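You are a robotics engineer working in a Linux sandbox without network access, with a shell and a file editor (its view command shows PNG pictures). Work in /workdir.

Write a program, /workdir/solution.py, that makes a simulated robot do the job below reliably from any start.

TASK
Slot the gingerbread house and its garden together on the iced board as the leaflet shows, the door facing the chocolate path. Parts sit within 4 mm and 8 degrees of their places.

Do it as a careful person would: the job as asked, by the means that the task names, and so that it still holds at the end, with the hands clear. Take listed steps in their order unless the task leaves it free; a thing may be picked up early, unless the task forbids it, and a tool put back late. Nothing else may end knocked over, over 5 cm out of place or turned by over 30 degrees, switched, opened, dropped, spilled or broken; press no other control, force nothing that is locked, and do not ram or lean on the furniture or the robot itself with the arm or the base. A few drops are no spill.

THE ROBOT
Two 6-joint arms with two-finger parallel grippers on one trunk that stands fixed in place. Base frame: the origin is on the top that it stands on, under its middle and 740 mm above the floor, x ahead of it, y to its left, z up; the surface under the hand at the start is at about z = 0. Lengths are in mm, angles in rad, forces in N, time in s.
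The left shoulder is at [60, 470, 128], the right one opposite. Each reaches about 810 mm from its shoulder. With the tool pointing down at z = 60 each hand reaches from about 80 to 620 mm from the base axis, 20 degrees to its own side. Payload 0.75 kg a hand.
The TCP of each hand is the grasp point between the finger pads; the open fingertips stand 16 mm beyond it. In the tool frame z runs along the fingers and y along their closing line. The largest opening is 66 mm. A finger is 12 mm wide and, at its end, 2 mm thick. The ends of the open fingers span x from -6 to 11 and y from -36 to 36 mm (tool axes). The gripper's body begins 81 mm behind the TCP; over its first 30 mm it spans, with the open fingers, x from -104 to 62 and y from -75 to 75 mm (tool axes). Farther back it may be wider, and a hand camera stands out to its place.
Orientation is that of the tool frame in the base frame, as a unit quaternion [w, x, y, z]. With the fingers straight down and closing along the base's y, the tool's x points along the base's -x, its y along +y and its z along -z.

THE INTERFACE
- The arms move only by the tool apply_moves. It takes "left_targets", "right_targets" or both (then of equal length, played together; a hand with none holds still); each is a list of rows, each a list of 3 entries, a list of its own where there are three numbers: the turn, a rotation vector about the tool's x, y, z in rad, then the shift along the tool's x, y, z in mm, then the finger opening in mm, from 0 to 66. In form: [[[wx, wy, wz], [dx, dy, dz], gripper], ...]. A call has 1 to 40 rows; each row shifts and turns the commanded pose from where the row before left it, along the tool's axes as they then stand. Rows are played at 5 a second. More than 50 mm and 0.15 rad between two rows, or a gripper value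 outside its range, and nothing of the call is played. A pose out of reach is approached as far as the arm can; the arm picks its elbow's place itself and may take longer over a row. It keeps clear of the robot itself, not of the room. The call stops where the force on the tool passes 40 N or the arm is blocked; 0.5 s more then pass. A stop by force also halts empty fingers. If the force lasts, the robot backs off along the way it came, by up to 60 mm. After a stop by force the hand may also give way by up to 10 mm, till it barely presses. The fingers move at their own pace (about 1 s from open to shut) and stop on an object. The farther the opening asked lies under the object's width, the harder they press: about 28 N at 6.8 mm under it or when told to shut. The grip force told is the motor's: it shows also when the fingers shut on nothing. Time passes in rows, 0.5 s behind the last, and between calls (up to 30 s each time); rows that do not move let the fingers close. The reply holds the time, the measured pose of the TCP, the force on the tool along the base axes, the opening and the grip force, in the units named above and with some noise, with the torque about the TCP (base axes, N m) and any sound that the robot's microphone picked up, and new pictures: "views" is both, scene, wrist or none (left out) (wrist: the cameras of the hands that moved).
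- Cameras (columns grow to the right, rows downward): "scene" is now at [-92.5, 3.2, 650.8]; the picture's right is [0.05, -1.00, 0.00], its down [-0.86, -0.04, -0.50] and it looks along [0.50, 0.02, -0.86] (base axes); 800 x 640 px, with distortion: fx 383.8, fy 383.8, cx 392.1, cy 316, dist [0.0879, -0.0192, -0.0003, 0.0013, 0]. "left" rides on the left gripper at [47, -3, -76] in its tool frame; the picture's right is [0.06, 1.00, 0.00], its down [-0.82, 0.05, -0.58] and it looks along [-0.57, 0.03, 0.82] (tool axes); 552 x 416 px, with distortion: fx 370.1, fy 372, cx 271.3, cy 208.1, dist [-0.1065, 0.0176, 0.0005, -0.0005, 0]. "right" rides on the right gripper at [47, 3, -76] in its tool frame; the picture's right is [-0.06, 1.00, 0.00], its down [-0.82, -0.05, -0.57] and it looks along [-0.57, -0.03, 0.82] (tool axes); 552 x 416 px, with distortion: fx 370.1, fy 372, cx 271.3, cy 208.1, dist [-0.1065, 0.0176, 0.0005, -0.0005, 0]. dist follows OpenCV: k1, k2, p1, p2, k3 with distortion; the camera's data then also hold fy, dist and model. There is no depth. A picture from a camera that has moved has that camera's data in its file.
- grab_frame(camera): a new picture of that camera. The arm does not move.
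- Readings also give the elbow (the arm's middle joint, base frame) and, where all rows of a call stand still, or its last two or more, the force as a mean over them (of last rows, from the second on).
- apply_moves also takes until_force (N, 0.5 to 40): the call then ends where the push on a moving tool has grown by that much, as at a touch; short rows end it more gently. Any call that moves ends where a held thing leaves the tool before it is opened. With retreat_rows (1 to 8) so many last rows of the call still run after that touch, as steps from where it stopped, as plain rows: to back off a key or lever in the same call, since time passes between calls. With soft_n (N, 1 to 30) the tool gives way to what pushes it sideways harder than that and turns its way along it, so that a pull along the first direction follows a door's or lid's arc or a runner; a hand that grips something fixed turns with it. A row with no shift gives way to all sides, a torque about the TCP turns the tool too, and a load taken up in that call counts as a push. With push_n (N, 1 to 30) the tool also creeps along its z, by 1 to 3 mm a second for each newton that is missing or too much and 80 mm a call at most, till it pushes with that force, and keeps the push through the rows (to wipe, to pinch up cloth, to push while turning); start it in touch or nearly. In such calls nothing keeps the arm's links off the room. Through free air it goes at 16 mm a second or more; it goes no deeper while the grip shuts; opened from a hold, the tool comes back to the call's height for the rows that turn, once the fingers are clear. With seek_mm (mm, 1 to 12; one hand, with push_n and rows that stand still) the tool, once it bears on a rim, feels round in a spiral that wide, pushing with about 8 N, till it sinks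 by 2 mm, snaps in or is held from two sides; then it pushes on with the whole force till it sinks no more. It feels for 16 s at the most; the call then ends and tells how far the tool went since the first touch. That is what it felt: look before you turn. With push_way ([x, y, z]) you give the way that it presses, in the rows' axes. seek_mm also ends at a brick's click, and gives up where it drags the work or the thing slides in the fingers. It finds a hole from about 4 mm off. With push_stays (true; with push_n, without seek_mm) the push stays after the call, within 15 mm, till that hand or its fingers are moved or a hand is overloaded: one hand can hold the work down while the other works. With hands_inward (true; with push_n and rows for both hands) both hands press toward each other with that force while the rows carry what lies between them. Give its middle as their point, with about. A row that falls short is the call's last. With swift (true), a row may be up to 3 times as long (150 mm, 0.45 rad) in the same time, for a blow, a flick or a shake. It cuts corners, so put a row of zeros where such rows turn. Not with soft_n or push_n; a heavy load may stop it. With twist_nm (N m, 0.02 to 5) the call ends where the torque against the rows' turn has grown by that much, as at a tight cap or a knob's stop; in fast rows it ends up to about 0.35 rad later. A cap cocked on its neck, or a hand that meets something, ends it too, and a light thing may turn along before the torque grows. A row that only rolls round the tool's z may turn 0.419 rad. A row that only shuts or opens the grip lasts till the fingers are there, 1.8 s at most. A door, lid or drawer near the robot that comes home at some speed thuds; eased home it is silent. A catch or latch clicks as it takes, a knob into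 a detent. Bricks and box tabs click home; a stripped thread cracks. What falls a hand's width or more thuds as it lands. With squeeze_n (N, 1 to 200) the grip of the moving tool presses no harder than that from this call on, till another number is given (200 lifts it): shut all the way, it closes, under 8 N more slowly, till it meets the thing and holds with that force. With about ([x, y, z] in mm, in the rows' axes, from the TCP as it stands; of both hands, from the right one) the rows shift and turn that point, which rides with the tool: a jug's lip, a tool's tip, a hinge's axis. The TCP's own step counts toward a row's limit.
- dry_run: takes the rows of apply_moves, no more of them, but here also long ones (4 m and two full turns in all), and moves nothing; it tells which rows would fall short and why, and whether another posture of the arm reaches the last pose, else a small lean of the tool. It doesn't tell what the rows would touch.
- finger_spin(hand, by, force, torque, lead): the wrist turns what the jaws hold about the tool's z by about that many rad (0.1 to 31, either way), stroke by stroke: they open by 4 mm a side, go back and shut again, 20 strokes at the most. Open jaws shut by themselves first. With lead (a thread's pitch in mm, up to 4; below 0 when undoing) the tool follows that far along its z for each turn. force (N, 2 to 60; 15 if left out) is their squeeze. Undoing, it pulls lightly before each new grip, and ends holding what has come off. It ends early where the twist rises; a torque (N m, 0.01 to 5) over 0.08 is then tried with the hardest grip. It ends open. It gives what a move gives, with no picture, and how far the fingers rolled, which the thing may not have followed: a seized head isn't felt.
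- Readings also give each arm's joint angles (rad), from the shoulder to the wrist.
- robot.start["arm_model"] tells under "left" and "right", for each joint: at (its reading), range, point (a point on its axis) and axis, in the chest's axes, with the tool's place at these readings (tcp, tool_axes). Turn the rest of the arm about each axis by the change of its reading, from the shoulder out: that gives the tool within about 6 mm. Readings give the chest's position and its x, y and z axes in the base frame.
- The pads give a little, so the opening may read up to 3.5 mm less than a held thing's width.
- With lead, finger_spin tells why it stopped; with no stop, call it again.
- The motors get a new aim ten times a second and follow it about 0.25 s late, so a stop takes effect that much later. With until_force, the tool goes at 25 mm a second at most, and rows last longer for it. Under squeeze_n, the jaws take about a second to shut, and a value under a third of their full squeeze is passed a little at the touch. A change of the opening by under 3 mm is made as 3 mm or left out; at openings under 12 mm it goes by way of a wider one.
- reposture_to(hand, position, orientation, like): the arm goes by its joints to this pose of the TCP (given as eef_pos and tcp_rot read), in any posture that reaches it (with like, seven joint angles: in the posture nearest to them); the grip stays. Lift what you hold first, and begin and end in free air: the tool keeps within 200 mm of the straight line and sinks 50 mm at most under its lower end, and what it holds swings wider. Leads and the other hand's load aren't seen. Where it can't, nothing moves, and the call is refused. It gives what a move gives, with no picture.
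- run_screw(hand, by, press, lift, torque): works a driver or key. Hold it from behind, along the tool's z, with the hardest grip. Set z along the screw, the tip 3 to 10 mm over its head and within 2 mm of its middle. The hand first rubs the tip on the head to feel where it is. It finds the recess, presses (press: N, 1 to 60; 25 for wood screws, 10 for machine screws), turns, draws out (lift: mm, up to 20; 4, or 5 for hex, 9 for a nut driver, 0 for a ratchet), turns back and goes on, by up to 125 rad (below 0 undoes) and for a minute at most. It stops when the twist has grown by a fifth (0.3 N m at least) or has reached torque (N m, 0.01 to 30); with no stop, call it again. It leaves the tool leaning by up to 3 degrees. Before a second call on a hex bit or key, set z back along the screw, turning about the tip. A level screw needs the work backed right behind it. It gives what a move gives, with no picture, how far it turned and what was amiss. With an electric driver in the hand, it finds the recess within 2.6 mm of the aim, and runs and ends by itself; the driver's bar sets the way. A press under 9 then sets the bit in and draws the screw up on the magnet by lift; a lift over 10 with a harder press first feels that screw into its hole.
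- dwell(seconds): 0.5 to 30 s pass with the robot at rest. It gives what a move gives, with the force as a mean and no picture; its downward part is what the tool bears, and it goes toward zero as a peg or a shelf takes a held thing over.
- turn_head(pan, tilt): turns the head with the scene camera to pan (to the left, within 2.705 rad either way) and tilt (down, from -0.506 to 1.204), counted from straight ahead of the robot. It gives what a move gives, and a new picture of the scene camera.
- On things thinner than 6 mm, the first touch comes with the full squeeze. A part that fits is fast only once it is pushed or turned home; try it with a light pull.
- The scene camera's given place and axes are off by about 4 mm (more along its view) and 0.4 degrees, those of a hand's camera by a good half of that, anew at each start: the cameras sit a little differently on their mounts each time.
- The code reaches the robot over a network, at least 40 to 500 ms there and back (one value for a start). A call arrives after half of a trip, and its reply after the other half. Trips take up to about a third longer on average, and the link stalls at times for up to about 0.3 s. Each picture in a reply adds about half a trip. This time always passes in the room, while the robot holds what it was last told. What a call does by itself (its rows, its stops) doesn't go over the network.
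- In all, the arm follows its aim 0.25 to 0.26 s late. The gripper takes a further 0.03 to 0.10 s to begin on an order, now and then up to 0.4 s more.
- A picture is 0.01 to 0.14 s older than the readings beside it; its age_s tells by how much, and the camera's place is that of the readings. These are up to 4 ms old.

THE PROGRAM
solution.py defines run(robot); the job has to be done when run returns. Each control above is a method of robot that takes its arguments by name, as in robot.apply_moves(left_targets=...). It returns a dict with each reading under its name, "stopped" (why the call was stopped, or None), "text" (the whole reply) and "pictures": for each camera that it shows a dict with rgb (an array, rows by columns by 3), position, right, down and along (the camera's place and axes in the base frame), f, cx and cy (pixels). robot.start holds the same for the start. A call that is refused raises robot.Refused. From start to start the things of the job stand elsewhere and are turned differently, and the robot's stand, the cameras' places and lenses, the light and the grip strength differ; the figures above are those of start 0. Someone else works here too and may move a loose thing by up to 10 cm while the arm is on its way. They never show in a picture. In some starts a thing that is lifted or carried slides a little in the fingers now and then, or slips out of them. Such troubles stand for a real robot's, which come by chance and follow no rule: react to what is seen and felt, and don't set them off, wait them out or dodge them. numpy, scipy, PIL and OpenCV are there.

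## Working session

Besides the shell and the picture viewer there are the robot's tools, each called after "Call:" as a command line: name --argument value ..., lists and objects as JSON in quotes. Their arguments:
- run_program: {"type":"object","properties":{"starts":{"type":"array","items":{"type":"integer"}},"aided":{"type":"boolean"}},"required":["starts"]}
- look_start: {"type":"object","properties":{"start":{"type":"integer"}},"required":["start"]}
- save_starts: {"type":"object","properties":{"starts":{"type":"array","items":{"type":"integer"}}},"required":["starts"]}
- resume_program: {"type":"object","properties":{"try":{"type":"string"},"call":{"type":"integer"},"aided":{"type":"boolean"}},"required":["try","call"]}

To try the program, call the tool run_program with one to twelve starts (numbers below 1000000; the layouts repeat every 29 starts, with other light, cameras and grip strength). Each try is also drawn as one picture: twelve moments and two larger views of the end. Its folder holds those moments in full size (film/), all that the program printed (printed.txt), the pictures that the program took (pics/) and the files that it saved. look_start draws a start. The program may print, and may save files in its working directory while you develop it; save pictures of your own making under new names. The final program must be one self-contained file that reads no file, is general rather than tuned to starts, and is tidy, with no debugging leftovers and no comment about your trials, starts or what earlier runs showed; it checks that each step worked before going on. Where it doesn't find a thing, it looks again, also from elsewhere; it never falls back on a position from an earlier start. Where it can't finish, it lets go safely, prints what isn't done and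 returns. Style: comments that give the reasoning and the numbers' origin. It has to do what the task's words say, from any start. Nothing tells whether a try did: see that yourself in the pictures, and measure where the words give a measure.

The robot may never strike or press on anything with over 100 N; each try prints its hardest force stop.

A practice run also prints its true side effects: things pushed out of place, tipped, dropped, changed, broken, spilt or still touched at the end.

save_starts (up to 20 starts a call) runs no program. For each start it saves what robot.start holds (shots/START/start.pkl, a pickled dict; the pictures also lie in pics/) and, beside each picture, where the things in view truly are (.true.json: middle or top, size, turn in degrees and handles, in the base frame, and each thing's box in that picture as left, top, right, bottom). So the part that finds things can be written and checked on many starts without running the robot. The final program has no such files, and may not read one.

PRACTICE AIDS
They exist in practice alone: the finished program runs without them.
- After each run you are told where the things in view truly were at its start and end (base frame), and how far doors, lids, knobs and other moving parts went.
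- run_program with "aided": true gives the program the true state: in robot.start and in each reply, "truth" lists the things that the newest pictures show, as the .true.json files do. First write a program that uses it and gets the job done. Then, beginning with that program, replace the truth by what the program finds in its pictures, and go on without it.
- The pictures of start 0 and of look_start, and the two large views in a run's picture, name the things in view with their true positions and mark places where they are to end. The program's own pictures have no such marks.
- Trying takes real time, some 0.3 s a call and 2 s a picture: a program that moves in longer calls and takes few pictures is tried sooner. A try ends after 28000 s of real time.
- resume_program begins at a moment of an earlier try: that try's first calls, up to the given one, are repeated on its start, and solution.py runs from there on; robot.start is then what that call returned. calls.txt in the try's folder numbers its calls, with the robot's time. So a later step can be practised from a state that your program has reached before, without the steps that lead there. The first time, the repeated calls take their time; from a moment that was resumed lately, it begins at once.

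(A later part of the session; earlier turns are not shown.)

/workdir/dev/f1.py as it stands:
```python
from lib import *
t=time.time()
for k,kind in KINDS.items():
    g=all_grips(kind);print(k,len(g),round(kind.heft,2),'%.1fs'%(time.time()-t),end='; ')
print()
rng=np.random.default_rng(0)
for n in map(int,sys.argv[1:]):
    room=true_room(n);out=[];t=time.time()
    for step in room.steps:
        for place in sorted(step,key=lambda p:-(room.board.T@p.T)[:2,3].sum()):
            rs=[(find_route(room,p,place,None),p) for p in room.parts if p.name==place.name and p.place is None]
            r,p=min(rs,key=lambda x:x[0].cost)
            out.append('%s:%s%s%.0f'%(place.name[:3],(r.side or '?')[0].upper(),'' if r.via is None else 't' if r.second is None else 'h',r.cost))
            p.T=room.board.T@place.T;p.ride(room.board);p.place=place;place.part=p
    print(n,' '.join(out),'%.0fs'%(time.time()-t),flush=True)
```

```bash
cd /workdir; ./pl; (./py dev/f1.py $(seq 0 14) > tmp/a.txt & ./py dev/f1.py $(seq 15 28) > tmp/b.txt; wait); cat tmp/a.txt tmp/b.txt | sed 's/wal:[LR][0-3] //g; s/win:[LR][0-3] //; s/doo:[LR][0-3] //'
```

```text
[0.2 0.6 0.9] [0. 0. 0.] 7.8 7.9 [1.8, -1.3, -0.9] [-2.6, -7.1, -1.3] None 
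[0.8 1.  1.5] [-0.  -0.1  0. ] 7.8 7.7 [0.9, -0.9, -1.7] [-2.4, -6.5, -1.3] None 
[0.6 0.9 1.8] [-0.  -0.1  0. ] 7.8 7.5 [1.2, -1.4, -0.6] [-0.9, -5.1, -3.3] None 
[1.4 1.2 2.1] [-0.  -0.1  0. ] 7.8 7.6 [1.1, -2.2, -1.3] [-1.9, -3.7, -3.2] None 
[1.7 1.9 2.8] [-0.  -0.2  0. ] 7.8 7.6 [1.6, -1.6, -0.5] [-0.8, -3.7, -4.1] None 
[2.  1.8 2.9] [ 0.1 -0.2 -0.1] 7.8 7.9 [0.8, -2.1, -1.4] [-0.1, -3.0, -6.2] None 
[2.4 2.  3.4] [ 0.1 -0.3 -0.1] 7.8 7.4 [1.3, -1.5, -1.2] [-0.5, -1.8, -6.2] None 
[2.7 1.9 3.6] [ 0.1 -0.3 -0.1] 7.8 8.3 [0.7, -2.0, -1.6] [-0.7, -0.2, -6.5] None 
[2.6 3.1 4. ] [ 0.1 -0.3 -0.1] 7.8 7.6 [1.6, -0.8, -0.4] [0.1, 0.1, -8.4] None 
[2.8 5.3 3.9] [ 0.1 -0.4 -0.1] 7.8 8.1 [1.1, -1.3, 0.0] [-0.1, 0.5, -8.0] None 
[2.8 7.  4.3] [ 0.1 -0.4 -0.1] 7.8 7.5 [0.4, -1.2, -1.5] [0.1, 0.9, -8.0] None 
[2.8 8.2 4.6] [ 0.1 -0.4 -0.1] 7.8 7.7 [0.3, -0.8, 0.1] [0.1, 0.0, -7.9] None 
[3.5 9.2 4.8] [ 0.1 -0.5 -0.1] 7.8 8.0 [1.5, -1.0, -0.4] [-1.4, -0.9, -9.1] None 
[ 3.3 10.4  4.8] [ 0.2 -0.6  0.2] 7.8 7.7 [0.6, -1.2, 0.7] [-0.3, 0.9, -9.3] None 
[ 3.  11.3  4.5] [ 0.1 -0.9  0.2] 7.8 8.2 [0.9, -0.9, 0.9] [0.6, 1.9, -10.6] None 
[ 2.9 12.4  4.2] [-0.1 -1.3  0. ] 7.8 8.4 [0.6, -1.2, 0.0] [1.0, 2.2, -10.3] None 
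wall 232 0.95 0.4s; door gable 314 1.27 1.0s; window gable 314 1.27 1.5s; roof panel 306 1.07 2.3s; chimney 224 0.15 2.7s; tree 236 0.4 3.0s; man 261 0.41 3.4s; snowman 350 0.31 3.8s; lollipop 1024 0.18 5.8s; fence 280 0.3 6.2s; 
0 roo:Rt7 roo:R2 chi:R2 tre:L1 tre:Lh3 man:L1 sno:L2 lol:Rh9 lol:?inf fen:Rh8 fen:R1 16s
1 roo:Rt6 roo:R2 chi:R2 tre:L1 tre:Lh3 man:L1 sno:L2 lol:R2 lol:Rh10 fen:Rh9 fen:R2 17s
2 roo:Rt7 roo:R2 chi:R1 tre:L1 tre:Lh3 man:L1 sno:L2 lol:Rh11 lol:Rh11 fen:Rh8 fen:R1 16s
3 roo:Rt7 roo:R2 chi:R2 tre:L1 tre:L2 sno:L1 man:Lh3 lol:Rh4 lol:R2 fen:Rh8 fen:R2 21s
4 roo:R6 roo:R2 chi:R1 tre:L1 tre:Lh3 man:L1 sno:L2 lol:R2 lol:?inf fen:Rh8 fen:R1 14s
5 roo:Rt6 roo:R2 chi:R1 tre:L1 tre:Lh3 man:L1 sno:L2 lol:Rh10 lol:Rh10 fen:Rh9 fen:R2 16s
6 roo:Rt7 roo:R2 chi:R1 tre:L1 tre:Lh3 man:L1 sno:L2 lol:R2 lol:Rh11 fen:Rh9 fen:R1 16s
7 roo:R2 roo:R2 chi:Rh9 tre:L2 tre:L1 sno:Lh3 man:L1 lol:R2 lol:?inf fen:R1 fen:R1 13s
8 roo:R2 roo:R2 chi:R1 tre:L1 tre:L1 sno:L2 man:L1 lol:R2 lol:R5 fen:R1 fen:R2 10s
9 roo:Rt7 roo:R2 chi:R2 tre:L1 tre:Lh3 man:L1 sno:L1 lol:Rh10 lol:?inf fen:Rh9 fen:R1 18s
10 wal:L4 roo:Rt7 roo:R3 chi:R2 tre:L1 tre:Lh3 man:L1 sno:L2 lol:R2 lol:?inf fen:L6 fen:R2 14s
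11 roo:R4 roo:R2 chi:R2 tre:L1 tre:Lh3 man:L1 sno:L2 lol:Rh10 lol:?inf fen:Rh9 fen:R1 15s
12 roo:Rt6 roo:R2 chi:R2 tre:L1 tre:Lh3 man:L1 sno:L2 lol:R2 lol:Rh11 fen:Rh8 fen:R1 16s
13 roo:R4 roo:R2 chi:R1 tre:L1 tre:Lh3 man:L1 sno:L2 lol:R3 lol:R2 fen:Rh8 fen:R1 14s
14 roo:R2 roo:R2 chi:R1 tre:Lh3 tre:L1 man:L1 sno:L1 lol:Rh10 lol:R2 fen:Rh10 fen:Rh10 14s
wall 232 0.95 0.4s; door gable 314 1.27 0.9s; window gable 314 1.27 1.4s; roof panel 306 1.07 2.2s; chimney 224 0.15 2.6s; tree 236 0.4 2.9s; man 261 0.41 3.2s; snowman 350 0.31 3.6s; lollipop 1024 0.18 5.8s; fence 280 0.3 6.1s; 
15 roo:R2 roo:R2 chi:Rh9 tre:?inf tre:L1 man:L1 sno:L1 lol:Rh10 lol:?inf fen:Rh9 fen:Rh9 12s
16 wal:L4 roo:Rt7 roo:R2 chi:R1 tre:L1 tre:Lh3 man:L1 sno:L2 lol:Rh11 lol:Rh11 fen:Rh9 fen:R2 15s
17 roo:Rt6 roo:R2 chi:R2 tre:L1 tre:Lh3 man:L1 sno:L2 lol:R2 lol:Rh9 fen:Rh9 fen:R1 18s
18 roo:R2 roo:R3 chi:R1 tre:L1 tre:L1 sno:L1 man:L1 lol:R2 lol:Rh10 fen:R1 fen:R2 10s
19 roo:R2 roo:R2 chi:R1 tre:Lh3 tre:L1 man:L1 sno:L1 lol:Rh10 lol:Rh12 fen:Rh10 fen:Rh10 15s
20 wal:L4 roo:R4 roo:R2 chi:R1 tre:L1 tre:Lh3 man:L1 sno:L2 lol:Rh9 lol:Rh11 fen:Rh9 fen:R2 15s
21 roo:Rt7 roo:R2 chi:R2 tre:L1 tre:Lh3 man:L1 sno:L1 lol:R3 lol:R2 fen:Rh9 fen:R1 15s
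22 roo:R4 roo:R2 chi:R1 tre:L1 tre:Lh3 man:L1 sno:L2 lol:Rh9 lol:Rh10 fen:L4 fen:R1 12s
23 roo:R4 roo:R2 chi:R1 tre:L1 tre:Lh3 man:L1 sno:L2 lol:R3 lol:R2 fen:Rh8 fen:R2 15s
24 roo:Rt7 roo:R2 chi:R2 tre:L1 tre:Lh3 man:L1 sno:L1 lol:R2 lol:Rh10 fen:Rh9 fen:R1 17s
25 roo:R3 roo:R2 chi:R2 tre:L1 tre:L2 sno:L1 man:L2 lol:Rh10 lol:R2 fen:L4 fen:R2 12s
26 roo:R4 roo:R2 chi:R1 tre:L1 tre:Lh3 man:L1 sno:L2 lol:R2 lol:Rh10 fen:Rh8 fen:R1 14s
27 roo:R2 roo:R2 chi:L2 tre:L1 tre:L1 sno:L2 man:L1 lol:R2 lol:?inf fen:R1 fen:R2 10s
28 roo:R2 roo:R2 chi:R1 tre:Lh3 tre:L1 man:L1 sno:L1 lol:Rh10 lol:Rh10 fen:Rh10 fen:R2 12s
```

```bash
cd /workdir && cat > dev/xh2.py <<'EOF'

def run(robot):
    def rows(side,g,n,d=(0,0,0),w=(0,0,0),**k):
        return robot.apply_moves(**{side+'_targets':[[list(w),list(d),g]]+[[[0,0,0],[0,0,0],g]]*(n-1)},**k)
    def cycle(sq,c,g=18):
        r=rows('right',c,6,squeeze_n=sq);bad='heard' in r['text']
        print('%.1f/%.1f(%.1f)'%(r['left_finger_force'],r['right_finger_force'],r['right_finger_gap']),'CRASH'*bad,end=' ')
        if bad: print('\n'*3000);return True
        rows('right',g,5)
    rows('right',18,3)
    for sq,c,n in PLAN:
        print('\nsq',sq,'to',c,end=': ')
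        for i in range(n):
            if cycle(sq,c): return
    print('\n'*3000)
EOF
cat src/10*.py dev/xh2.py > solution.py; echo "PLAN=[(6,7,3),(6,6.5,3),(6,6,5),(200,7,3),(200,6.5,3),(200,6,3),(6,5.5,3),(200,5.5,3),(6,5,3),(200,5,3),(200,4.5,3),(200,4,3),(200,3.5,3),(200,3,3),(200,2,3)]" >> solution.py
```

```text
(no output)
```

Call:
resume_program --try "runs/023_start21" --call 549

```text
start 21: the program ran to its end; ended at 891 s after 2 calls; force stops 0; side effects: gb tree broken; bit~0/0 is still touched; bit~0/1 is still touched; bit~0/4 is still touched; picture: runs/029_start21/film.png
truly, at the start (base frame, mm): iced house board middle [314.0, 43.0, 13.0], turned -89.0 degrees; gingerbread side wall middle [320.0, 396.0, 54.0], turned -84.0 degrees; door gable middle [370.0, 402.0, 67.0], turned -84.0 degrees; gingerbread roof panel middle [265.0, -325.0, 32.0], turned 0.0 degrees; biscuit tree middle [433.0, 288.0, 56.0], turned -84.0 degrees; biscuit fence middle [415.0, -197.0, 33.0], turned -90.0 degrees; lollipop middle [310.0, -169.0, 45.0], turned -90.0 degrees; gingerbread side wall middle [270.0, 391.0, 54.0], turned -84.0 degrees; window gable middle [419.0, 408.0, 67.0], turned -84.0 degrees; gingerbread roof panel middle [385.0, -325.0, 32.0], turned 0.0 degrees; biscuit tree middle [383.0, 283.0, 56.0], turned -84.0 degrees; biscuit fence middle [365.0, -197.0, 33.0], turned -90.0 degrees; lollipop middle [310.0, -222.0, 45.0], turned -90.0 degrees; gingerbread chimney middle [245.0, -195.0, 41.0], turned -90.0 degrees; gingerbread man middle [333.0, 277.0, 54.0], turned -84.0 degrees; biscuit snowman middle [284.0, 272.0, 54.0], turned -84.0 degrees
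truly, at the end (base frame, mm): iced house board middle [314.0, 43.0, 13.0], turned -89.0 degrees; gingerbread side wall middle [350.0, -2.0, 60.0], turned -179.0 degrees; door gable middle [310.0, 43.0, 85.0], turned 91.0 degrees; gingerbread roof panel middle [349.0, 90.0, 127.0], turned 90.0 degrees; biscuit tree middle [372.0, 160.0, 62.0], turned -89.0 degrees; biscuit fence middle [415.0, -197.0, 33.0], turned -90.0 degrees; lollipop middle [310.0, -169.0, 45.0], turned -90.0 degrees; gingerbread side wall middle [349.0, 88.0, 60.0], turned -179.0 degrees; window gable middle [390.0, 44.0, 85.0], turned -89.0 degrees; gingerbread roof panel middle [351.0, -3.0, 127.0], turned -90.0 degrees; biscuit tree middle [-14613.0, 9068.0, -60736.0], turned -60.0 degrees; biscuit fence middle [365.0, -197.0, 33.0], turned -90.0 degrees; lollipop middle [310.0, -222.0, 45.0], turned -90.0 degrees; gingerbread chimney middle [245.0, -195.0, 41.0], turned -90.0 degrees; gingerbread man middle [333.0, 277.0, 54.0], turned -84.0 degrees; biscuit snowman middle [284.0, 272.0, 54.0], turned -84.0 degrees
```

```bash
cd /workdir; ./pl
```

```text
sq 6 to 7: 6.4/6.0(8.8) CRASH 
```

```bash
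cd /workdir && cat > dev/xh2.py <<'EOF'

def run(robot):
    def rows(side,g,n,d=(0,0,0),w=(0,0,0),**k):
        return robot.apply_moves(**{side+'_targets':[[list(w),list(d),g]]+[[[0,0,0],[0,0,0],g]]*(n-1)},**k)
    def cycle(sq,via,c,g=18):
        for o in via+[c]:
            r=rows('right',o,4,squeeze_n=sq);bad='heard' in r['text']
            print('%.1f/%.1f(%.1f)'%(r['left_finger_force'],r['right_finger_force'],r['right_finger_gap']),'CRASH'*bad,end='')
            if bad: print('\n'*3000);return True
        rows('right',g,4);print('|',end=' ')
    rows('right',18,3)
    for sq,via,c,n in PLAN:
        print('\nsq',sq,via,'to',c,end=': ')
        for i in range(n):
            if cycle(sq,via,c): return
    print('\n'*3000)
EOF
cat src/10*.py dev/xh2.py > solution.py; echo "PLAN=[(3,[12.5,9.3],6,4),(6,[12.5,9.3],6,4),(3,[12.5,9.3],0,4),(6,[12.5,9.3],0,4)]+[(200,[12.5,9.3],c,2) for c in (6,5,4,3,2,1)]" >> solution.py
```

```text
(no output)
```

Call:
resume_program --try "runs/023_start21" --call 549

```text
start 21: the program ran to its end; ended at 900 s after 8 calls; force stops 0; side effects: gb tree broken; bit~0/0 is still touched; bit~0/1 is still touched; bit~0/7 is still touched; picture: runs/030_start21/film.png
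truly, at the start (base frame, mm): iced house board middle [314.0, 43.0, 13.0], turned -89.0 degrees; gingerbread side wall middle [320.0, 396.0, 54.0], turned -84.0 degrees; door gable middle [370.0, 402.0, 67.0], turned -84.0 degrees; gingerbread roof panel middle [265.0, -325.0, 32.0], turned 0.0 degrees; biscuit tree middle [433.0, 288.0, 56.0], turned -84.0 degrees; biscuit fence middle [415.0, -197.0, 33.0], turned -90.0 degrees; lollipop middle [310.0, -169.0, 45.0], turned -90.0 degrees; gingerbread side wall middle [270.0, 391.0, 54.0], turned -84.0 degrees; window gable middle [419.0, 408.0, 67.0], turned -84.0 degrees; gingerbread roof panel middle [385.0, -325.0, 32.0], turned 0.0 degrees; biscuit tree middle [383.0, 283.0, 56.0], turned -84.0 degrees; biscuit fence middle [365.0, -197.0, 33.0], turned -90.0 degrees; lollipop middle [310.0, -222.0, 45.0], turned -90.0 degrees; gingerbread chimney middle [245.0, -195.0, 41.0], turned -90.0 degrees; gingerbread man middle [333.0, 277.0, 54.0], turned -84.0 degrees; biscuit snowman middle [284.0, 272.0, 54.0], turned -84.0 degrees
truly, at the end (base frame, mm): iced house board middle [314.0, 43.0, 13.0], turned -89.0 degrees; gingerbread side wall middle [350.0, -2.0, 60.0], turned -179.0 degrees; door gable middle [310.0, 43.0, 85.0], turned 91.0 degrees; gingerbread roof panel middle [350.0, 90.0, 127.0], turned 90.0 degrees; biscuit tree middle [372.0, 160.0, 62.0], turned -89.0 degrees; biscuit fence middle [415.0, -197.0, 33.0], turned -90.0 degrees; lollipop middle [310.0, -169.0, 45.0], turned -90.0 degrees; gingerbread side wall middle [349.0, 88.0, 60.0], turned -179.0 degrees; window gable middle [390.0, 44.0, 85.0], turned -89.0 degrees; gingerbread roof panel middle [351.0, -3.0, 127.0], turned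 -90.0 degrees; biscuit tree middle [-14613.0, 9068.0, -60736.0], turned -60.0 degrees; biscuit fence middle [365.0, -197.0, 33.0], turned -90.0 degrees; lollipop middle [310.0, -222.0, 45.0], turned -90.0 degrees; gingerbread chimney middle [245.0, -195.0, 41.0], turned -90.0 degrees; gingerbread man middle [333.0, 277.0, 54.0], turned -84.0 degrees; biscuit snowman middle [284.0, 272.0, 54.0], turned -84.0 degrees
```

```bash
cd /workdir; ./pl
```

```text
sq 3 [12.5, 9.3] to 6: 8.3/0.0(13.9) 7.7/0.1(9.9) 7.9/9.2(7.8) | 7.6/0.1(13.6) 8.1/0.1(9.5) 6.1/15.1(8.5) CRASH
```

```bash
cd /workdir && wc -l src/*.py dev/*.py && cat mk.sh && cat src/00* src/10_geometry.py src/20_shapes.py src/25_hand.py
```

```text
   159 src/10_geometry.py
   310 src/20_shapes.py
    57 src/25_hand.py
   335 src/30_vision.py
   239 src/40_room.py
   161 src/50_arm.py
   311 src/60_plan.py
   250 src/70_team.py
   220 src/80_job.py
    25 dev/an1.py
    30 dev/b1.py
    77 dev/ba0.py
    12 dev/c1.py
    25 dev/cam.py
    10 dev/ed.py
    15 dev/f1.py
    17 dev/f2.py
    21 dev/faces.py
    22 dev/k1.py
    33 dev/kin.py
    78 dev/lib.py
     3 dev/mm.py
    10 dev/p1.py
     7 dev/r1.py
    10 dev/s1.py
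   127 dev/suffix.py
    18 dev/t1.py
    27 dev/t2.py
    24 dev/t3.py
    16 dev/t4.py
    20 dev/t5.py
    14 dev/t6.py
    16 dev/t7.py
    10 dev/t8.py
    76 dev/xc.py
    10 dev/xh.py
    16 dev/xh2.py
    11 dev/xh3.py
    45 dev/xl.py
  2867 total
#!/bin/bash
# mk.sh final | mk.sh "python dict updates"
cd /workdir; cat src/[1-8]*.py > solution.py
if [ "$1" != final ]; then sed "s/^#CFG/CFG.update($1)/" dev/suffix.py >> solution.py; fi
python3 -c "import ast;ast.parse(open('solution.py').read())"; wc -l solution.py
import collections
import copy
import functools
import itertools

import cv2
import numpy as np
from scipy.optimize import least_squares
from scipy.sparse.csgraph import dijkstra
from scipy.spatial.transform import Rotation

X, Y, Z = np.eye(3)
DEG = np.pi / 180


class Trouble(Exception):
    """A step did not work; the caller looks again and plans anew."""


class NoWay(Trouble):
    """No path was found, and nothing has moved."""


# --------------------------------------------------------------------------- geometry
# Poses are 4 x 4 matrices. Most helpers also take whole stacks of them.

def rot(axis, angle=1.0):
    v = np.asarray(axis, float) * np.asarray(angle, float)[..., None]
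    return Rotation.from_rotvec(v.reshape(-1, 3)).as_matrix().reshape(v.shape + (3,))


def pose(rotation=np.eye(3), position=(0, 0, 0)):
    T = np.zeros(np.broadcast_shapes(np.shape(rotation)[:-2], np.shape(position)[:-1]) + (4, 4))
    T[..., :3, :3], T[..., :3, 3], T[..., 3, 3] = rotation, position, 1
    return T


def shift(position):
    return pose(position=position)


def spin(axis, degrees):
    return pose(rot(axis, np.multiply(degrees, DEG)))


def level(x, y, z=0, yaw=0):
    """An upright pose; yaw is in degrees."""
    return shift((x, y, z)) @ spin(Z, yaw)


def flattened(T):
    """The pose set level on the table."""
    return level(T[0, 3], T[1, 3], 0, np.arctan2(T[1, 0], T[0, 0]) / DEG)


def twist(step):
    """The pose for a shift step[:3] and a rotation vector step[3:]."""
    return pose(rot(step[..., 3:]), step[..., :3])


def inverse(T):
    R = np.swapaxes(T[..., :3, :3], -1, -2)
    return pose(R, -(R @ T[..., :3, 3:])[..., 0])


def apply(T, points):
    moved = np.atleast_2d(points) @ np.swapaxes(T[..., :3, :3], -1, -2) + T[..., None, :3, 3]
    return moved if np.ndim(points) > 1 else moved[..., 0, :]


def norm(v):
    return np.linalg.norm(v, axis=-1)


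def unit(v):
    return v / (norm(v)[..., None] + 1e-12)


def turn_of(T):
    return Rotation.from_matrix(T[..., :3, :3]).as_rotvec()


def axes_from(z, x):
    """The orientation with its z along z and its x toward x."""
    z = unit(np.asarray(z, float))
    y = unit(np.cross(z, x))
    return np.stack(np.broadcast_arrays(np.cross(y, z), y, z), -1)


def grid(*ranges):
    return np.stack(np.meshgrid(*ranges, indexing="ij"), -1).reshape(-1, len(ranges)).astype(float)


# --------------------------------------------------------------------------- kinematics
# The figures are those of robot.start["arm_model"]. Joint angles are kept in the right
# arm's sense for both arms: waist, shoulder, elbow, forearm roll, wrist pitch, wrist roll.

SHOULDER = {"left": np.array([60., 470, 128]), "right": np.array([60., -470, 128])}
JOINT_SIGN = {"left": np.array([-1, 1, 1, -1, 1, -1]), "right": np.ones(6)}
UPPER_ARM, FOREARM, HAND = np.array([59.55, 0, 300]), 300., 200.
# Well inside the joints' ranges, and away from a straight elbow (0.2)
# and a straight wrist (0), where the robot's own solver would differ.
JOINT_LOW = np.array([-1.9, -0.8, 0.36, -2.85, 0.3, -2.9])
JOINT_HIGH = np.array([1.9, 1.1, 2.75, 2.85, 2.14, 2.9])


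def links(side, q):
    """The frames of the upper arm, the forearm, the wrist and the tool, each with z along the link."""
    q = np.moveaxis(q, -1, 0)
    upper = pose(rot(Z, q[0]) @ rot(Y, q[1]), SHOULDER[side])
    fore = upper @ pose(rot(Y, q[2]) @ rot(Z, q[3]), UPPER_ARM)
    wrist = fore @ pose(rot(Y, q[4]), FOREARM * Z)
    return upper, fore, wrist, wrist @ pose(rot(Z, q[5]), HAND * Z)


def forward(side, q):
    return links(side, q)[3]


def jacobian(side, q):
    upper, fore, wrist, tool = links(side, q)
    axes = np.array([Z, upper[:3, 1], upper[:3, 1], fore[:3, 2], wrist[:3, 1], tool[:3, 2]])
    points = np.array([frame[:3, 3] for frame in (upper, upper, fore, wrist, wrist, wrist)])
    return np.vstack([np.cross(axes, tool[:3, 3] - points).T, axes.T])


def solve_joints(side, T):
    """The elbow-up joint angles for a tool pose; for one that is too far the elbow comes out straight."""
    d = T[..., :3, 3] - HAND * T[..., :3, 2] - SHOULDER[side]
    upper, crook = norm(UPPER_ARM), np.arctan2(UPPER_ARM[0], UPPER_ARM[2])
    bend = np.arccos(np.clip((norm(d) ** 2 - upper ** 2 - FOREARM ** 2) / (2 * upper * FOREARM), -1, 1))
    waist, elbow = np.arctan2(d[..., 1], d[..., 0]), bend + crook
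    shoulder = (np.arctan2(norm(d[..., :2]), d[..., 2]) - crook
                - np.arctan2(FOREARM * np.sin(bend), upper + FOREARM * np.cos(bend)))
    M = rot(Y, -shoulder - elbow) @ rot(Z, -waist) @ T[..., :3, :3]
    return np.stack([waist, shoulder, elbow, np.arctan2(M[..., 1, 2], M[..., 0, 2]),
                     np.arccos(np.clip(M[..., 2, 2], -1, 1)), np.arctan2(M[..., 2, 1], -M[..., 2, 0])], -1)


def joint_room(q):
    """How far the tightest joint is from its limit; below 0 out of reach."""
    return np.minimum(q - JOINT_LOW, JOINT_HIGH - q).min(-1)


def read_tool(reply, side):
    w, x, y, z = reply[side + "_tcp_rot"]
    return pose(Rotation.from_quat([x, y, z, w]).as_matrix(), reply[side + "_eef_pos"])


def read_joints(reply, side):
    """The motors' angles. Each reading is rounded, so angles and tool pose are blended by their steps."""
    q = np.delete(reply[side + "_joint angles"], 2) * JOINT_SIGN[side]
    told, T = read_tool(reply, side), forward(side, q)
    weight = 1 / np.repeat([0.06, 0.0006, 0.0008], [3, 3, 6])
    gap = np.r_[told[:3, 3] - T[:3, 3], turn_of(told @ inverse(T)), np.zeros(6)]
    rows = np.vstack([jacobian(side, q), np.eye(6)])
    return q + np.linalg.lstsq(rows * weight[:, None], gap * weight, rcond=None)[0]


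# --------------------------------------------------------------------------- shapes
# One model serves for seeing and for keeping clear. A shape has solids, which hide things
# and can be run into, and marks: points on the colour edges that a camera finds on it.

# A lollipop's stick is white, yet darker than the icing behind it, so its edges may go EITHER way.
BROWN, WHITE, RED, GREEN, EITHER = range(5)
# Seen from outside, a mark's colour lies to the left of "along". The mark counts where "face"
# is turned to the camera by at least "least" (a cosine) and "back" is turned away, which makes
# it an outline. Piped icing is a tube, so its edge lies "radius" beside the point.
MARK = np.dtype([("point", float, 3), ("along", float, 3), ("face", float, 3), ("back", float, 3),
                 ("least", float), ("radius", float), ("colour", int)])
MARK_SPACING = 4.0


def rectangle(x0, x1, z0, z1):
    return np.array([(x0, z0), (x1, z0), (x1, z1), (x0, z1)], float)


def arc(x, z, radius, first, last, count):
    angles = np.linspace(first, last, count) * DEG
    return np.column_stack([x + radius * np.cos(angles), z + radius * np.sin(angles)])


def circle(x, z, radius, count=20):
    return arc(x, z, radius, 0, 360, count + 1)[:-1]


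def mirrored(*pieces):
    """A whole outline from its right half, which is given from the bottom up."""
    half = np.vstack(pieces)
    return np.vstack([half, half[half[:, 0] > 1e-6][::-1] * (-1, 1)])


def closed(outline):
    return np.vstack([outline, outline[:1]])


def along_path(path, y):
    """Evenly spread points on a path in the x-z plane at depth y, and its direction at each."""
    path = np.insert(np.asarray(path, float), 1, y, axis=1)
    steps = np.diff(path, axis=0)
    ends = np.cumsum(norm(steps))
    count = max(1, round(ends[-1] / MARK_SPACING))
    run = (np.arange(count) + 0.5) * ends[-1] / count
    leg = np.searchsorted(ends, run)
    way = unit(steps[leg])
    return path[leg + 1] - way * (ends[leg] - run)[:, None], way


class Profile:
    """The signed distance from a flat outline with holes, tabulated every half millimetre."""

    def __init__(self, outlines):
        self.origin = outlines[0].min(0) - 30
        size = np.ceil(2 * (outlines[0].max(0) + 30 - self.origin)).astype(int)
        inside = np.zeros(size[::-1], np.uint8)
        cv2.fillPoly(inside, [np.round(32 * (o - self.origin)).astype(np.int32) for o in outlines], 1, shift=4)
        outer, inner = (cv2.distanceTransform(m, cv2.DIST_L2, cv2.DIST_MASK_PRECISE) for m in (1 - inside, inside))
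        self.table = (outer - np.maximum(inner - 1, 0)).T / 2

    def distance(self, points):
        index = np.clip(2 * (points - self.origin) + 0.5, 0, np.array(self.table.shape) - 1).astype(int)
        return self.table[index[..., 0], index[..., 1]]


class Solid:
    """A box, cut down to an outline seen from the front (x, z) and one seen from the side (y, z)."""

    def __init__(self, low, high, front=None, side=None):
        self.middle, self.half = np.add(high, low) / 2, np.subtract(high, low) / 2
        self.radius, self.colour = norm(self.half), None
        self.profiles = [(Profile(o), axes) for o, axes in ((front, [0, 2]), (side, [1, 2])) if o is not None]

    def distance(self, points):
        out = np.abs(points - self.middle) - self.half
        d = norm(np.maximum(out, 0)) + np.minimum(out.max(-1), 0)
        for profile, axes in self.profiles:
            d = np.maximum(d, profile.distance(points[..., axes]))
        return d

    def hides(self, points, eye, margin):
        """Which of the sight lines from points to eye pass within margin of this solid. They
        end 20 mm early, since a hand's camera looks out of its own housing."""
        rays = eye - points - 20 * unit(eye - points) + 1e-9
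        a, b = ((self.middle + s * (self.half + margin) - points) / rays for s in (-1, 1))
        enter, leave = np.minimum(a, b).max(1).clip(0), np.maximum(a, b).min(1).clip(None, 1)
        hit = enter < leave
        if self.profiles and hit.any():
            run = np.linspace(enter[hit], leave[hit], 12)[..., None]
            hit[hit] = (self.distance(points[hit] + run * rays[hit]) <= margin + 1e-6).any(0)
        return hit


class Shape:
    """Drawn in the x-z plane, with y for the thickness; frame places what is drawn next."""

    def __init__(self, frame=np.eye(4)):
        self.frame, self.solids, self.marks = frame, [], np.zeros(0, MARK)
        self.skin = np.zeros((0, 3))

    def mark(self, point, along, face, back, colour, least=0.0, radius=0.0):
        new = np.zeros(len(point), MARK)
        new["point"], new["along"], new["face"], new["back"] = point, along, face, back
        new["colour"], new["least"], new["radius"] = colour, least, radius
        self.marks = np.concatenate([self.marks, moved_marks(new, self.frame)])

    def rim(self, point, face, side, colour):
        """Where two surfaces meet, which is an outline when just one of them shows."""
        self.mark(point, np.cross(face, side), face, side, colour)
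        self.mark(point, np.cross(side, face), side, face, colour)

    def block(self, low, high, front=None, side=None):
        self.solids.append((Solid(low, high, front, side), self.frame))
        if front is None:
            self.skin = np.vstack([self.skin, apply(self.frame, grid(*zip(low, high)))])
        return self

    def plate(self, outline, y0=-4.0, y1=4.0, colour=BROWN, holes=()):
        """A slab with this anticlockwise outline; biscuit is 8 mm thick."""
        (x0, z0), (x1, z1) = outline.min(0), outline.max(0)
        self.block((x0, y0, z0), (x1, y1, z1), [outline, *holes])
        self.solids[-1][0].colour = colour
        inner = grid(np.arange(x0 + 6, x1, 12), [y0, y1], np.arange(z0 + 6, z1, 12))
        skin = [inner[self.solids[-1][0].distance(inner) < 0.1]]
        for ring in [outline] + [hole[::-1] for hole in holes]:
            for y, face in ((y0, -Y), (y1, Y)):
                point, way = along_path(closed(ring), y)
                self.rim(point, face, np.cross(Y, way), colour)
                skin += [point[::2], np.insert(ring, 1, y, axis=1)[::1 + len(ring) // 40]]
            ways = unit(np.insert(np.diff(closed(ring), axis=0), 1, 0, axis=1))
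            ys = np.arange(y0 + MARK_SPACING / 2, y1, MARK_SPACING)
            for (x, z), before, after in zip(ring, np.roll(ways, 1, 0), ways):
                if np.cross(after, before)[1] > 0.01:
                    point = grid([x], ys, [z])
                    self.mark(point, -Y, np.cross(Y, before), np.cross(Y, after), colour)
                    self.mark(point, Y, np.cross(Y, after), np.cross(Y, before), colour)
        self.skin = np.vstack([self.skin, apply(self.frame, np.vstack(skin))])
        return self

    def paint(self, path, colour, depths=(-4.0, 4.0)):
        """The edge of a patch that lies to the left of path, on the faces at these depths."""
        for y in depths:
            point, way = along_path(path, y)
            self.mark(point, -np.sign(y) * way, np.sign(y) * Y, 0, colour, least=0.25)
        return self

    def icing(self, path, radius=1.2, depths=(-4.4, 4.4), colour=WHITE):
        for y, sense in itertools.product(depths, (-1, 1)):
            point, way = along_path(path, y)
            self.mark(point, sense * way, np.sign(y) * Y, 0, colour, least=0.25 * (y != 0), radius=radius)
        return self

    def middle(self):
        return (self.skin.min(0) + self.skin.max(0)) / 2


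def joined(things, T):
    """One shape, at T, for things that are sought together."""
    whole = Shape()
    whole.marks = np.concatenate([moved_marks(thing.shape.marks, inverse(T) @ thing.T) for thing in things])
    whole.solids = [solid for thing in things for solid in thing.solids(inverse(T) @ thing.T)]
    whole.skin = whole.marks["point"]
    return whole


def moved_marks(marks, T):
    marks = marks.copy()
    marks["point"] = apply(T, marks["point"])
    for field in ("along", "face", "back"):
        marks[field] = marks[field] @ T[:3, :3].T
    return marks


# --------------------------------------------------------------------------- the kit
# Sizes were measured in close, rectified pictures of each part. A part's origin is the
# middle of its foot; except for the roof panel, each looks the same from both sides.

SLOPE = 36.0                # degrees of the roof
APEX = 117.0                # height of a gable
FLAT = spin(X, -90)         # lays a drawing down, so that its z becomes y and its -y is up


def wall_shape():
    shape = Shape().plate(mirrored([(62, 0), (62, 92), (47.3, 92), (45.2, 84), (45.2, 48.5), (35.2, 48.5),
                                    (35.2, 84), (32.7, 92)]))
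    x = np.arange(-31, 31.1, 1)
    shape.icing(np.column_stack([x, 21 + 3 * np.cos(2 * np.pi * x / 15.5)]))
    return shape.paint(closed(rectangle(-17.2, 17.2, 34.8, 67.2)), WHITE, (-4.4, 4.4))


def gable_shape(door):
    def under_apex(down, out):
        c, s = np.cos(SLOPE * DEG), np.sin(SLOPE * DEG)
        return np.column_stack([down * c + out * s, APEX - down * s + out * c])

    peg = under_apex(30.9 + np.array([8, 8, 4.5, -4.5, -8, -8]), np.array([0, 10, 16, 16, 10, 0]))
    side = [(37.7, 0), (40.4, 8), (40.4, 38), (49.6, 38), (49.6, 8), (52.3, 0), (65, 0), (65, 69.8), *peg, (0, APEX)]
    if door:
        shape = Shape().plate(mirrored(arc(0, 33.5, 15, 90, 0, 5), [(15, 0)], side))
        shape.icing(np.vstack([[(19, 12)], arc(0, 34, 19, 0, 180, 13), [(-19, 12)]]))
    else:
        shape = Shape().plate(mirrored(side), holes=[circle(0, 50, 15.5, 6)])
        shape.icing(closed(circle(0, 50, 20)))
    return shape


def roof_shape():
    """Its origin is under the middle of the ridge edge; x runs down the slope and z out of it."""
    shape = Shape(FLAT).plate(rectangle(0, 92, -70, 70), -8, 0,
                              holes=[rectangle(21, 39.3, y - 4.9, y + 4.9) for y in (-40, 40)])
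    shape.plate(circle(50, 0, 10), -21, -8, RED).plate(circle(50, 0, 7.6), -28, -26, RED)
    y = np.arange(-66.6, 66.7, 1.11)
    for cusp, crest, phase in ((7, 17.5, 0), (48.5, 58.3, 11.1), (63, 73.3, 0), (78.3, 88.3, 11.1)):
        row = np.column_stack([cusp + (crest - cusp) * np.abs(np.sin(np.pi * (y - phase) / 22.2)), y])
        shape.icing(row, depths=[-8.4])
    return shape.icing([(1.8, -68), (1.8, 68)], 2.0, [-8.4])


def chimney_shape():
    shape = Shape().plate(mirrored([(0, 10.5), (15.2, 0), (19, 0), (19, 41.5)]), -14, 14)
    for z in (15.7, 25.7, 35.7):
        shape.icing([(-17, z), (17, z)], 1.0, (-14.2, 14.2))
    shape.frame = FLAT
    shape.plate(rectangle(-19, 19, -14, 14), -46, -41.5, WHITE)
    return shape.paint(closed(rectangle(-11, 11, -7, 7))[::-1], WHITE, [-46])


def tree_shape():
    tiers = [(25, 20.3), (12.7, 44.3), (20, 44.3), (9, 66.3), (14.3, 66.3), (0, 95)]
    shape = Shape().plate(mirrored([(12, 0), (12, 20.3)], tiers))
    shape.paint(closed(mirrored([(23.4, 21.3), (11.1, 45.3), (18.4, 45.3), (7.4, 67.3), (12.7, 67.3), (0, 92.8)])), GREEN)
    return shape.icing([(-14.7, 31.7), (0, 27.7), (14.7, 31.7)]).icing([(-10.7, 54.7), (0, 50.7), (10.7, 54.7)])


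def snowman_shape():
    shape = Shape().plate(mirrored([(12, 0)], arc(0, 34, 20.8, -54.8, 58, 10), arc(0, 62, 14.8, -30, 42, 6),
                                   [(15, 72), (15, 76.7), (9, 76.7), (9, 91)]))
    for radius, z, first, last in ((19.8, 34, -90, 50), (13.8, 62, -35, 45)):
        shape.paint(arc(0, z, radius, first, last, 12), WHITE)
        shape.paint(arc(0, z, radius, 180 - last, 180 - first, 12), WHITE)
    return shape.paint(closed(rectangle(-12.5, 12.5, 49.7, 53.3)), RED)


def man_shape():
    shape = Shape().plate(mirrored([(12, 0), (12, 12.3), (21.8, 12.3), (21.8, 20), (20, 22), (12.3, 41), (12.3, 52.3)],
                                   arc(21, 58.7, 6.3, -90, 90, 5), [(6, 65)], arc(0, 79.2, 12.3, -60, 90, 9)),
                          holes=[np.array([(-6, 20.5), (6, 20.5), (0, 30.5)])])
    for sense in (-1, 1):
        shape.icing(np.multiply([(5.5, 24.7), (10.5, 28.7), (13, 25), (18, 30)], (sense, 1)), 1.0)
    return shape


def lollipop_shape():
    """The disc is bevelled down to the white swirl on its faces."""
    shape = Shape().plate(circle(0, 58, 15, 28), -3.2, 3.2, RED)
    for y, arm in itertools.product((-4.6, 4.6), (58, 178, 298)):
        swirl = [arc(0, 58, r, arm - 30 * (r - 8), 0, 1)[0] for r in np.arange(6, 12.1, 0.5)]
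        shape.icing(np.multiply(swirl, (-np.sign(y), 1)), 0.8, [y])
    shape.block((-13, -4.5, 45), (13, 4.5, 71), [circle(0, 58, 13)]).block((-3.25, -3.25, 0), (3.25, 3.25, 44))
    shape.skin = np.vstack([shape.skin, grid([-2.3, 2.3], [-2.3, 2.3], np.arange(7, 43, 7))])
    round_foot = rot(Z, np.arange(16) * np.pi / 8) @ X
    shape.rim(3.25 * round_foot, -Z, round_foot, EITHER)
    return shape.icing([(0, 0), (0, 42)], 3.25, [0], EITHER)


def fence_shape():
    tips = [(x, 42 if step % 2 else 50) for step, x in enumerate(np.arange(0, 37, 7.2))][::-1]
    shape = Shape().plate(mirrored([(26, 0), (26, 12.3), (36, 12.3)], tips))
    for x in np.arange(-2, 3) * 14.4:
        shape.paint(closed(mirrored([(4.9, 14.5), (4.9, 42), (0, 47.3)]) + (x, 0)), WHITE)
    return shape


# The board's origin is on the table under its middle; the chocolate path runs toward -y.
BOARD_TOP, SLOT_DEPTH = 26.0, 12.0


def board_shape():
    shape = Shape().block((-150, -120, 0), (150, 120, BOARD_TOP))
    shape.frame = FLAT
    for sense in (-1, 1):
        for x, y, width, length in ((45, 35, 12.6, 129), (116, 60, 29, 12.5), (112, -45, 29, 12.5), (98, -100, 57, 12.6)):
            mouth = rectangle(-width / 2, width / 2, -length / 2, length / 2) + (sense * x, y)
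            shape.paint(closed(mouth)[::-1], WHITE, [-BOARD_TOP])
        shape.paint(closed(circle(sense * 36, -75, 5.7))[::-1], WHITE, [-BOARD_TOP])
    for x, y in ((0, -26), (2, -46), (-2, -66), (2, -86), (0, -105)):
        shape.paint(closed(circle(x, y, 6.9))[::-1], WHITE, [-BOARD_TOP - 0.5])
    return shape


def stand_shape(x0, x1, y0, y1):
    """The rack or the tray: an 18 mm wooden slab, a little lighter than the shaded table round it."""
    shape = Shape().block((x0, y0, 0), (x1, y1, 18))
    shape.frame = FLAT
    corners = closed(rectangle(x0, x1, y0, y1))
    for a, b in zip(corners, corners[1:]):
        shape.paint([a + 12 * unit(b - a), b - 12 * unit(b - a)], WHITE, [-18])
    return shape


def leaflet_shape():
    """An A3 tent card that leans back by 30 degrees, with its title and its plan view printed dark."""
    shape = Shape().block((-210, 0, 0), (210, 297, 257), side=[np.array([(0, 0), (297, 0), (148.5, 257)])])
    shape.frame = spin(X, -30)
    shape.paint(closed(rectangle(-210, 210, 0, 297)), WHITE, [-0.1])
    for patch in ((-197, 103, 274, 294), (81, 167, 11, 80), (101, 147, 35, 75)):
        shape.paint(closed(rectangle(*patch))[::-1], WHITE, [-0.1])
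    return shape


# --------------------------------------------------------------------------- the robot's body
# Rows of z, x from, x to, y from, y to in the tool's axes, from the task's figures and from
# pictures that each hand took of the other. A finger's y counts from its inner face.

FINGER = [(16, 0, 10.5, 0, 2), (0, -6, 14, 0, 8.7), (-48, -30, 30, 0, 28), (-81, -30, 30, 0, 28)]
PALM = [[(-76, -30, 30, -75, 75), (-105, -30, 30, -75, 75)],        # the fingers' rail
        [(-77, 44, 62, -22, 22), (-100, 30, 66, -22, 22)],          # the camera
        [(-95, -100, -30, -22, 22), (-142, -118, -30, -22, 22)],    # the block opposite
        [(-105, -42, 30, -35, 35), (-165, -42, 30, -35, 35)]]       # the motor
PINCH = np.array([5.0, 0, 9])       # the fingers' faces meet at a slight angle, so they hold near their tips
FINGER_TIP = np.array([(0, 0, 16), (10.5, 0, 16)])
LINK_RADIUS = 48.0


def loft(rows):
    """The solid for such rows, and balls (x, y, z, radius) on its skin: fine at the fingertips, coarser behind."""
    z, x0, x1, y0, y1 = np.array(rows, float)[::-1].T
    front, side = (np.column_stack([np.r_[b, a[::-1]], np.r_[z, z[::-1]]]) for a, b in ((x0, x1), (y0, y1)))
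    solid = Solid((x0.min(), y0.min(), z[0]), (x1.max(), y1.max(), z[-1]), [front], [side])
    balls, height = [], z[-1]
    while True:
        spacing = min(3.5 + 0.12 * (16 - height), 16)
        a, b, c, d = (np.interp(height, z, v) for v in (x0, x1, y0, y1))
        layer = grid(np.linspace(a, b, round((b - a) / spacing + 0.4) + 1),
                     np.linspace(c, d, round((d - c) / spacing + 0.4) + 1), [height], [0.4 * (spacing - 3.5)])
        rim = np.isin(layer[:, 0], (a, b)) | np.isin(layer[:, 1], (c, d))
        balls.append(layer[rim | (height == z[-1])])
        if height == z[0]:
            return solid, np.vstack(balls)
        height = max(height - spacing, z[0])


FINGER_SOLID, FINGER_BALLS = loft(FINGER)
PALM_SOLIDS, PALM_BALLS = zip(*map(loft, PALM))
# The palm is known less well than the fingers, so its balls are 4 mm fatter.
HAND_BALLS = np.vstack([FINGER_BALLS, FINGER_BALLS * (1, -1, 1, 1), np.vstack(PALM_BALLS) + (0, 0, 0, 4)])
HAND_SLIDE = np.outer(np.repeat([0.5, -0.5, 0], [len(FINGER_BALLS)] * 2 + [sum(map(len, PALM_BALLS))]), Y)
LINK_SOLIDS = [Solid((-40, -45, -30), (100, 45, 340)), Solid((-42, -45, -35), (42, 45, 335)),
               Solid((-42, -45, -35), (42, 45, 50))]
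LINK_BALLS = [np.linspace(UPPER_ARM / 2, UPPER_ARM, 4), np.linspace(0 * Z, FOREARM * Z, 8)[1:], np.array([35 * Z])]


def hand_solids(tool, opening):
    fingers = [(FINGER_SOLID, tool @ np.diag([1., sense, 1, 1]) @ shift(opening / 2 * Y)) for sense in (1, -1)]
    return fingers + [(solid, tool) for solid in PALM_SOLIDS]


def hand_at(T, opening):
    """The middles of the hand's balls for each of these tool poses and openings."""
    return (HAND_BALLS[:, :3] + np.multiply.outer(opening, HAND_SLIDE)) @ np.swapaxes(T[:, :3, :3], 1, 2) + T[:, None, :3, 3]


def arm_solids(side, q, opening):
    *frames, tool = links(side, q)
    return list(zip(LINK_SOLIDS, frames)) + hand_solids(tool, opening)

cat: 'src/00*': No such file or directory
```

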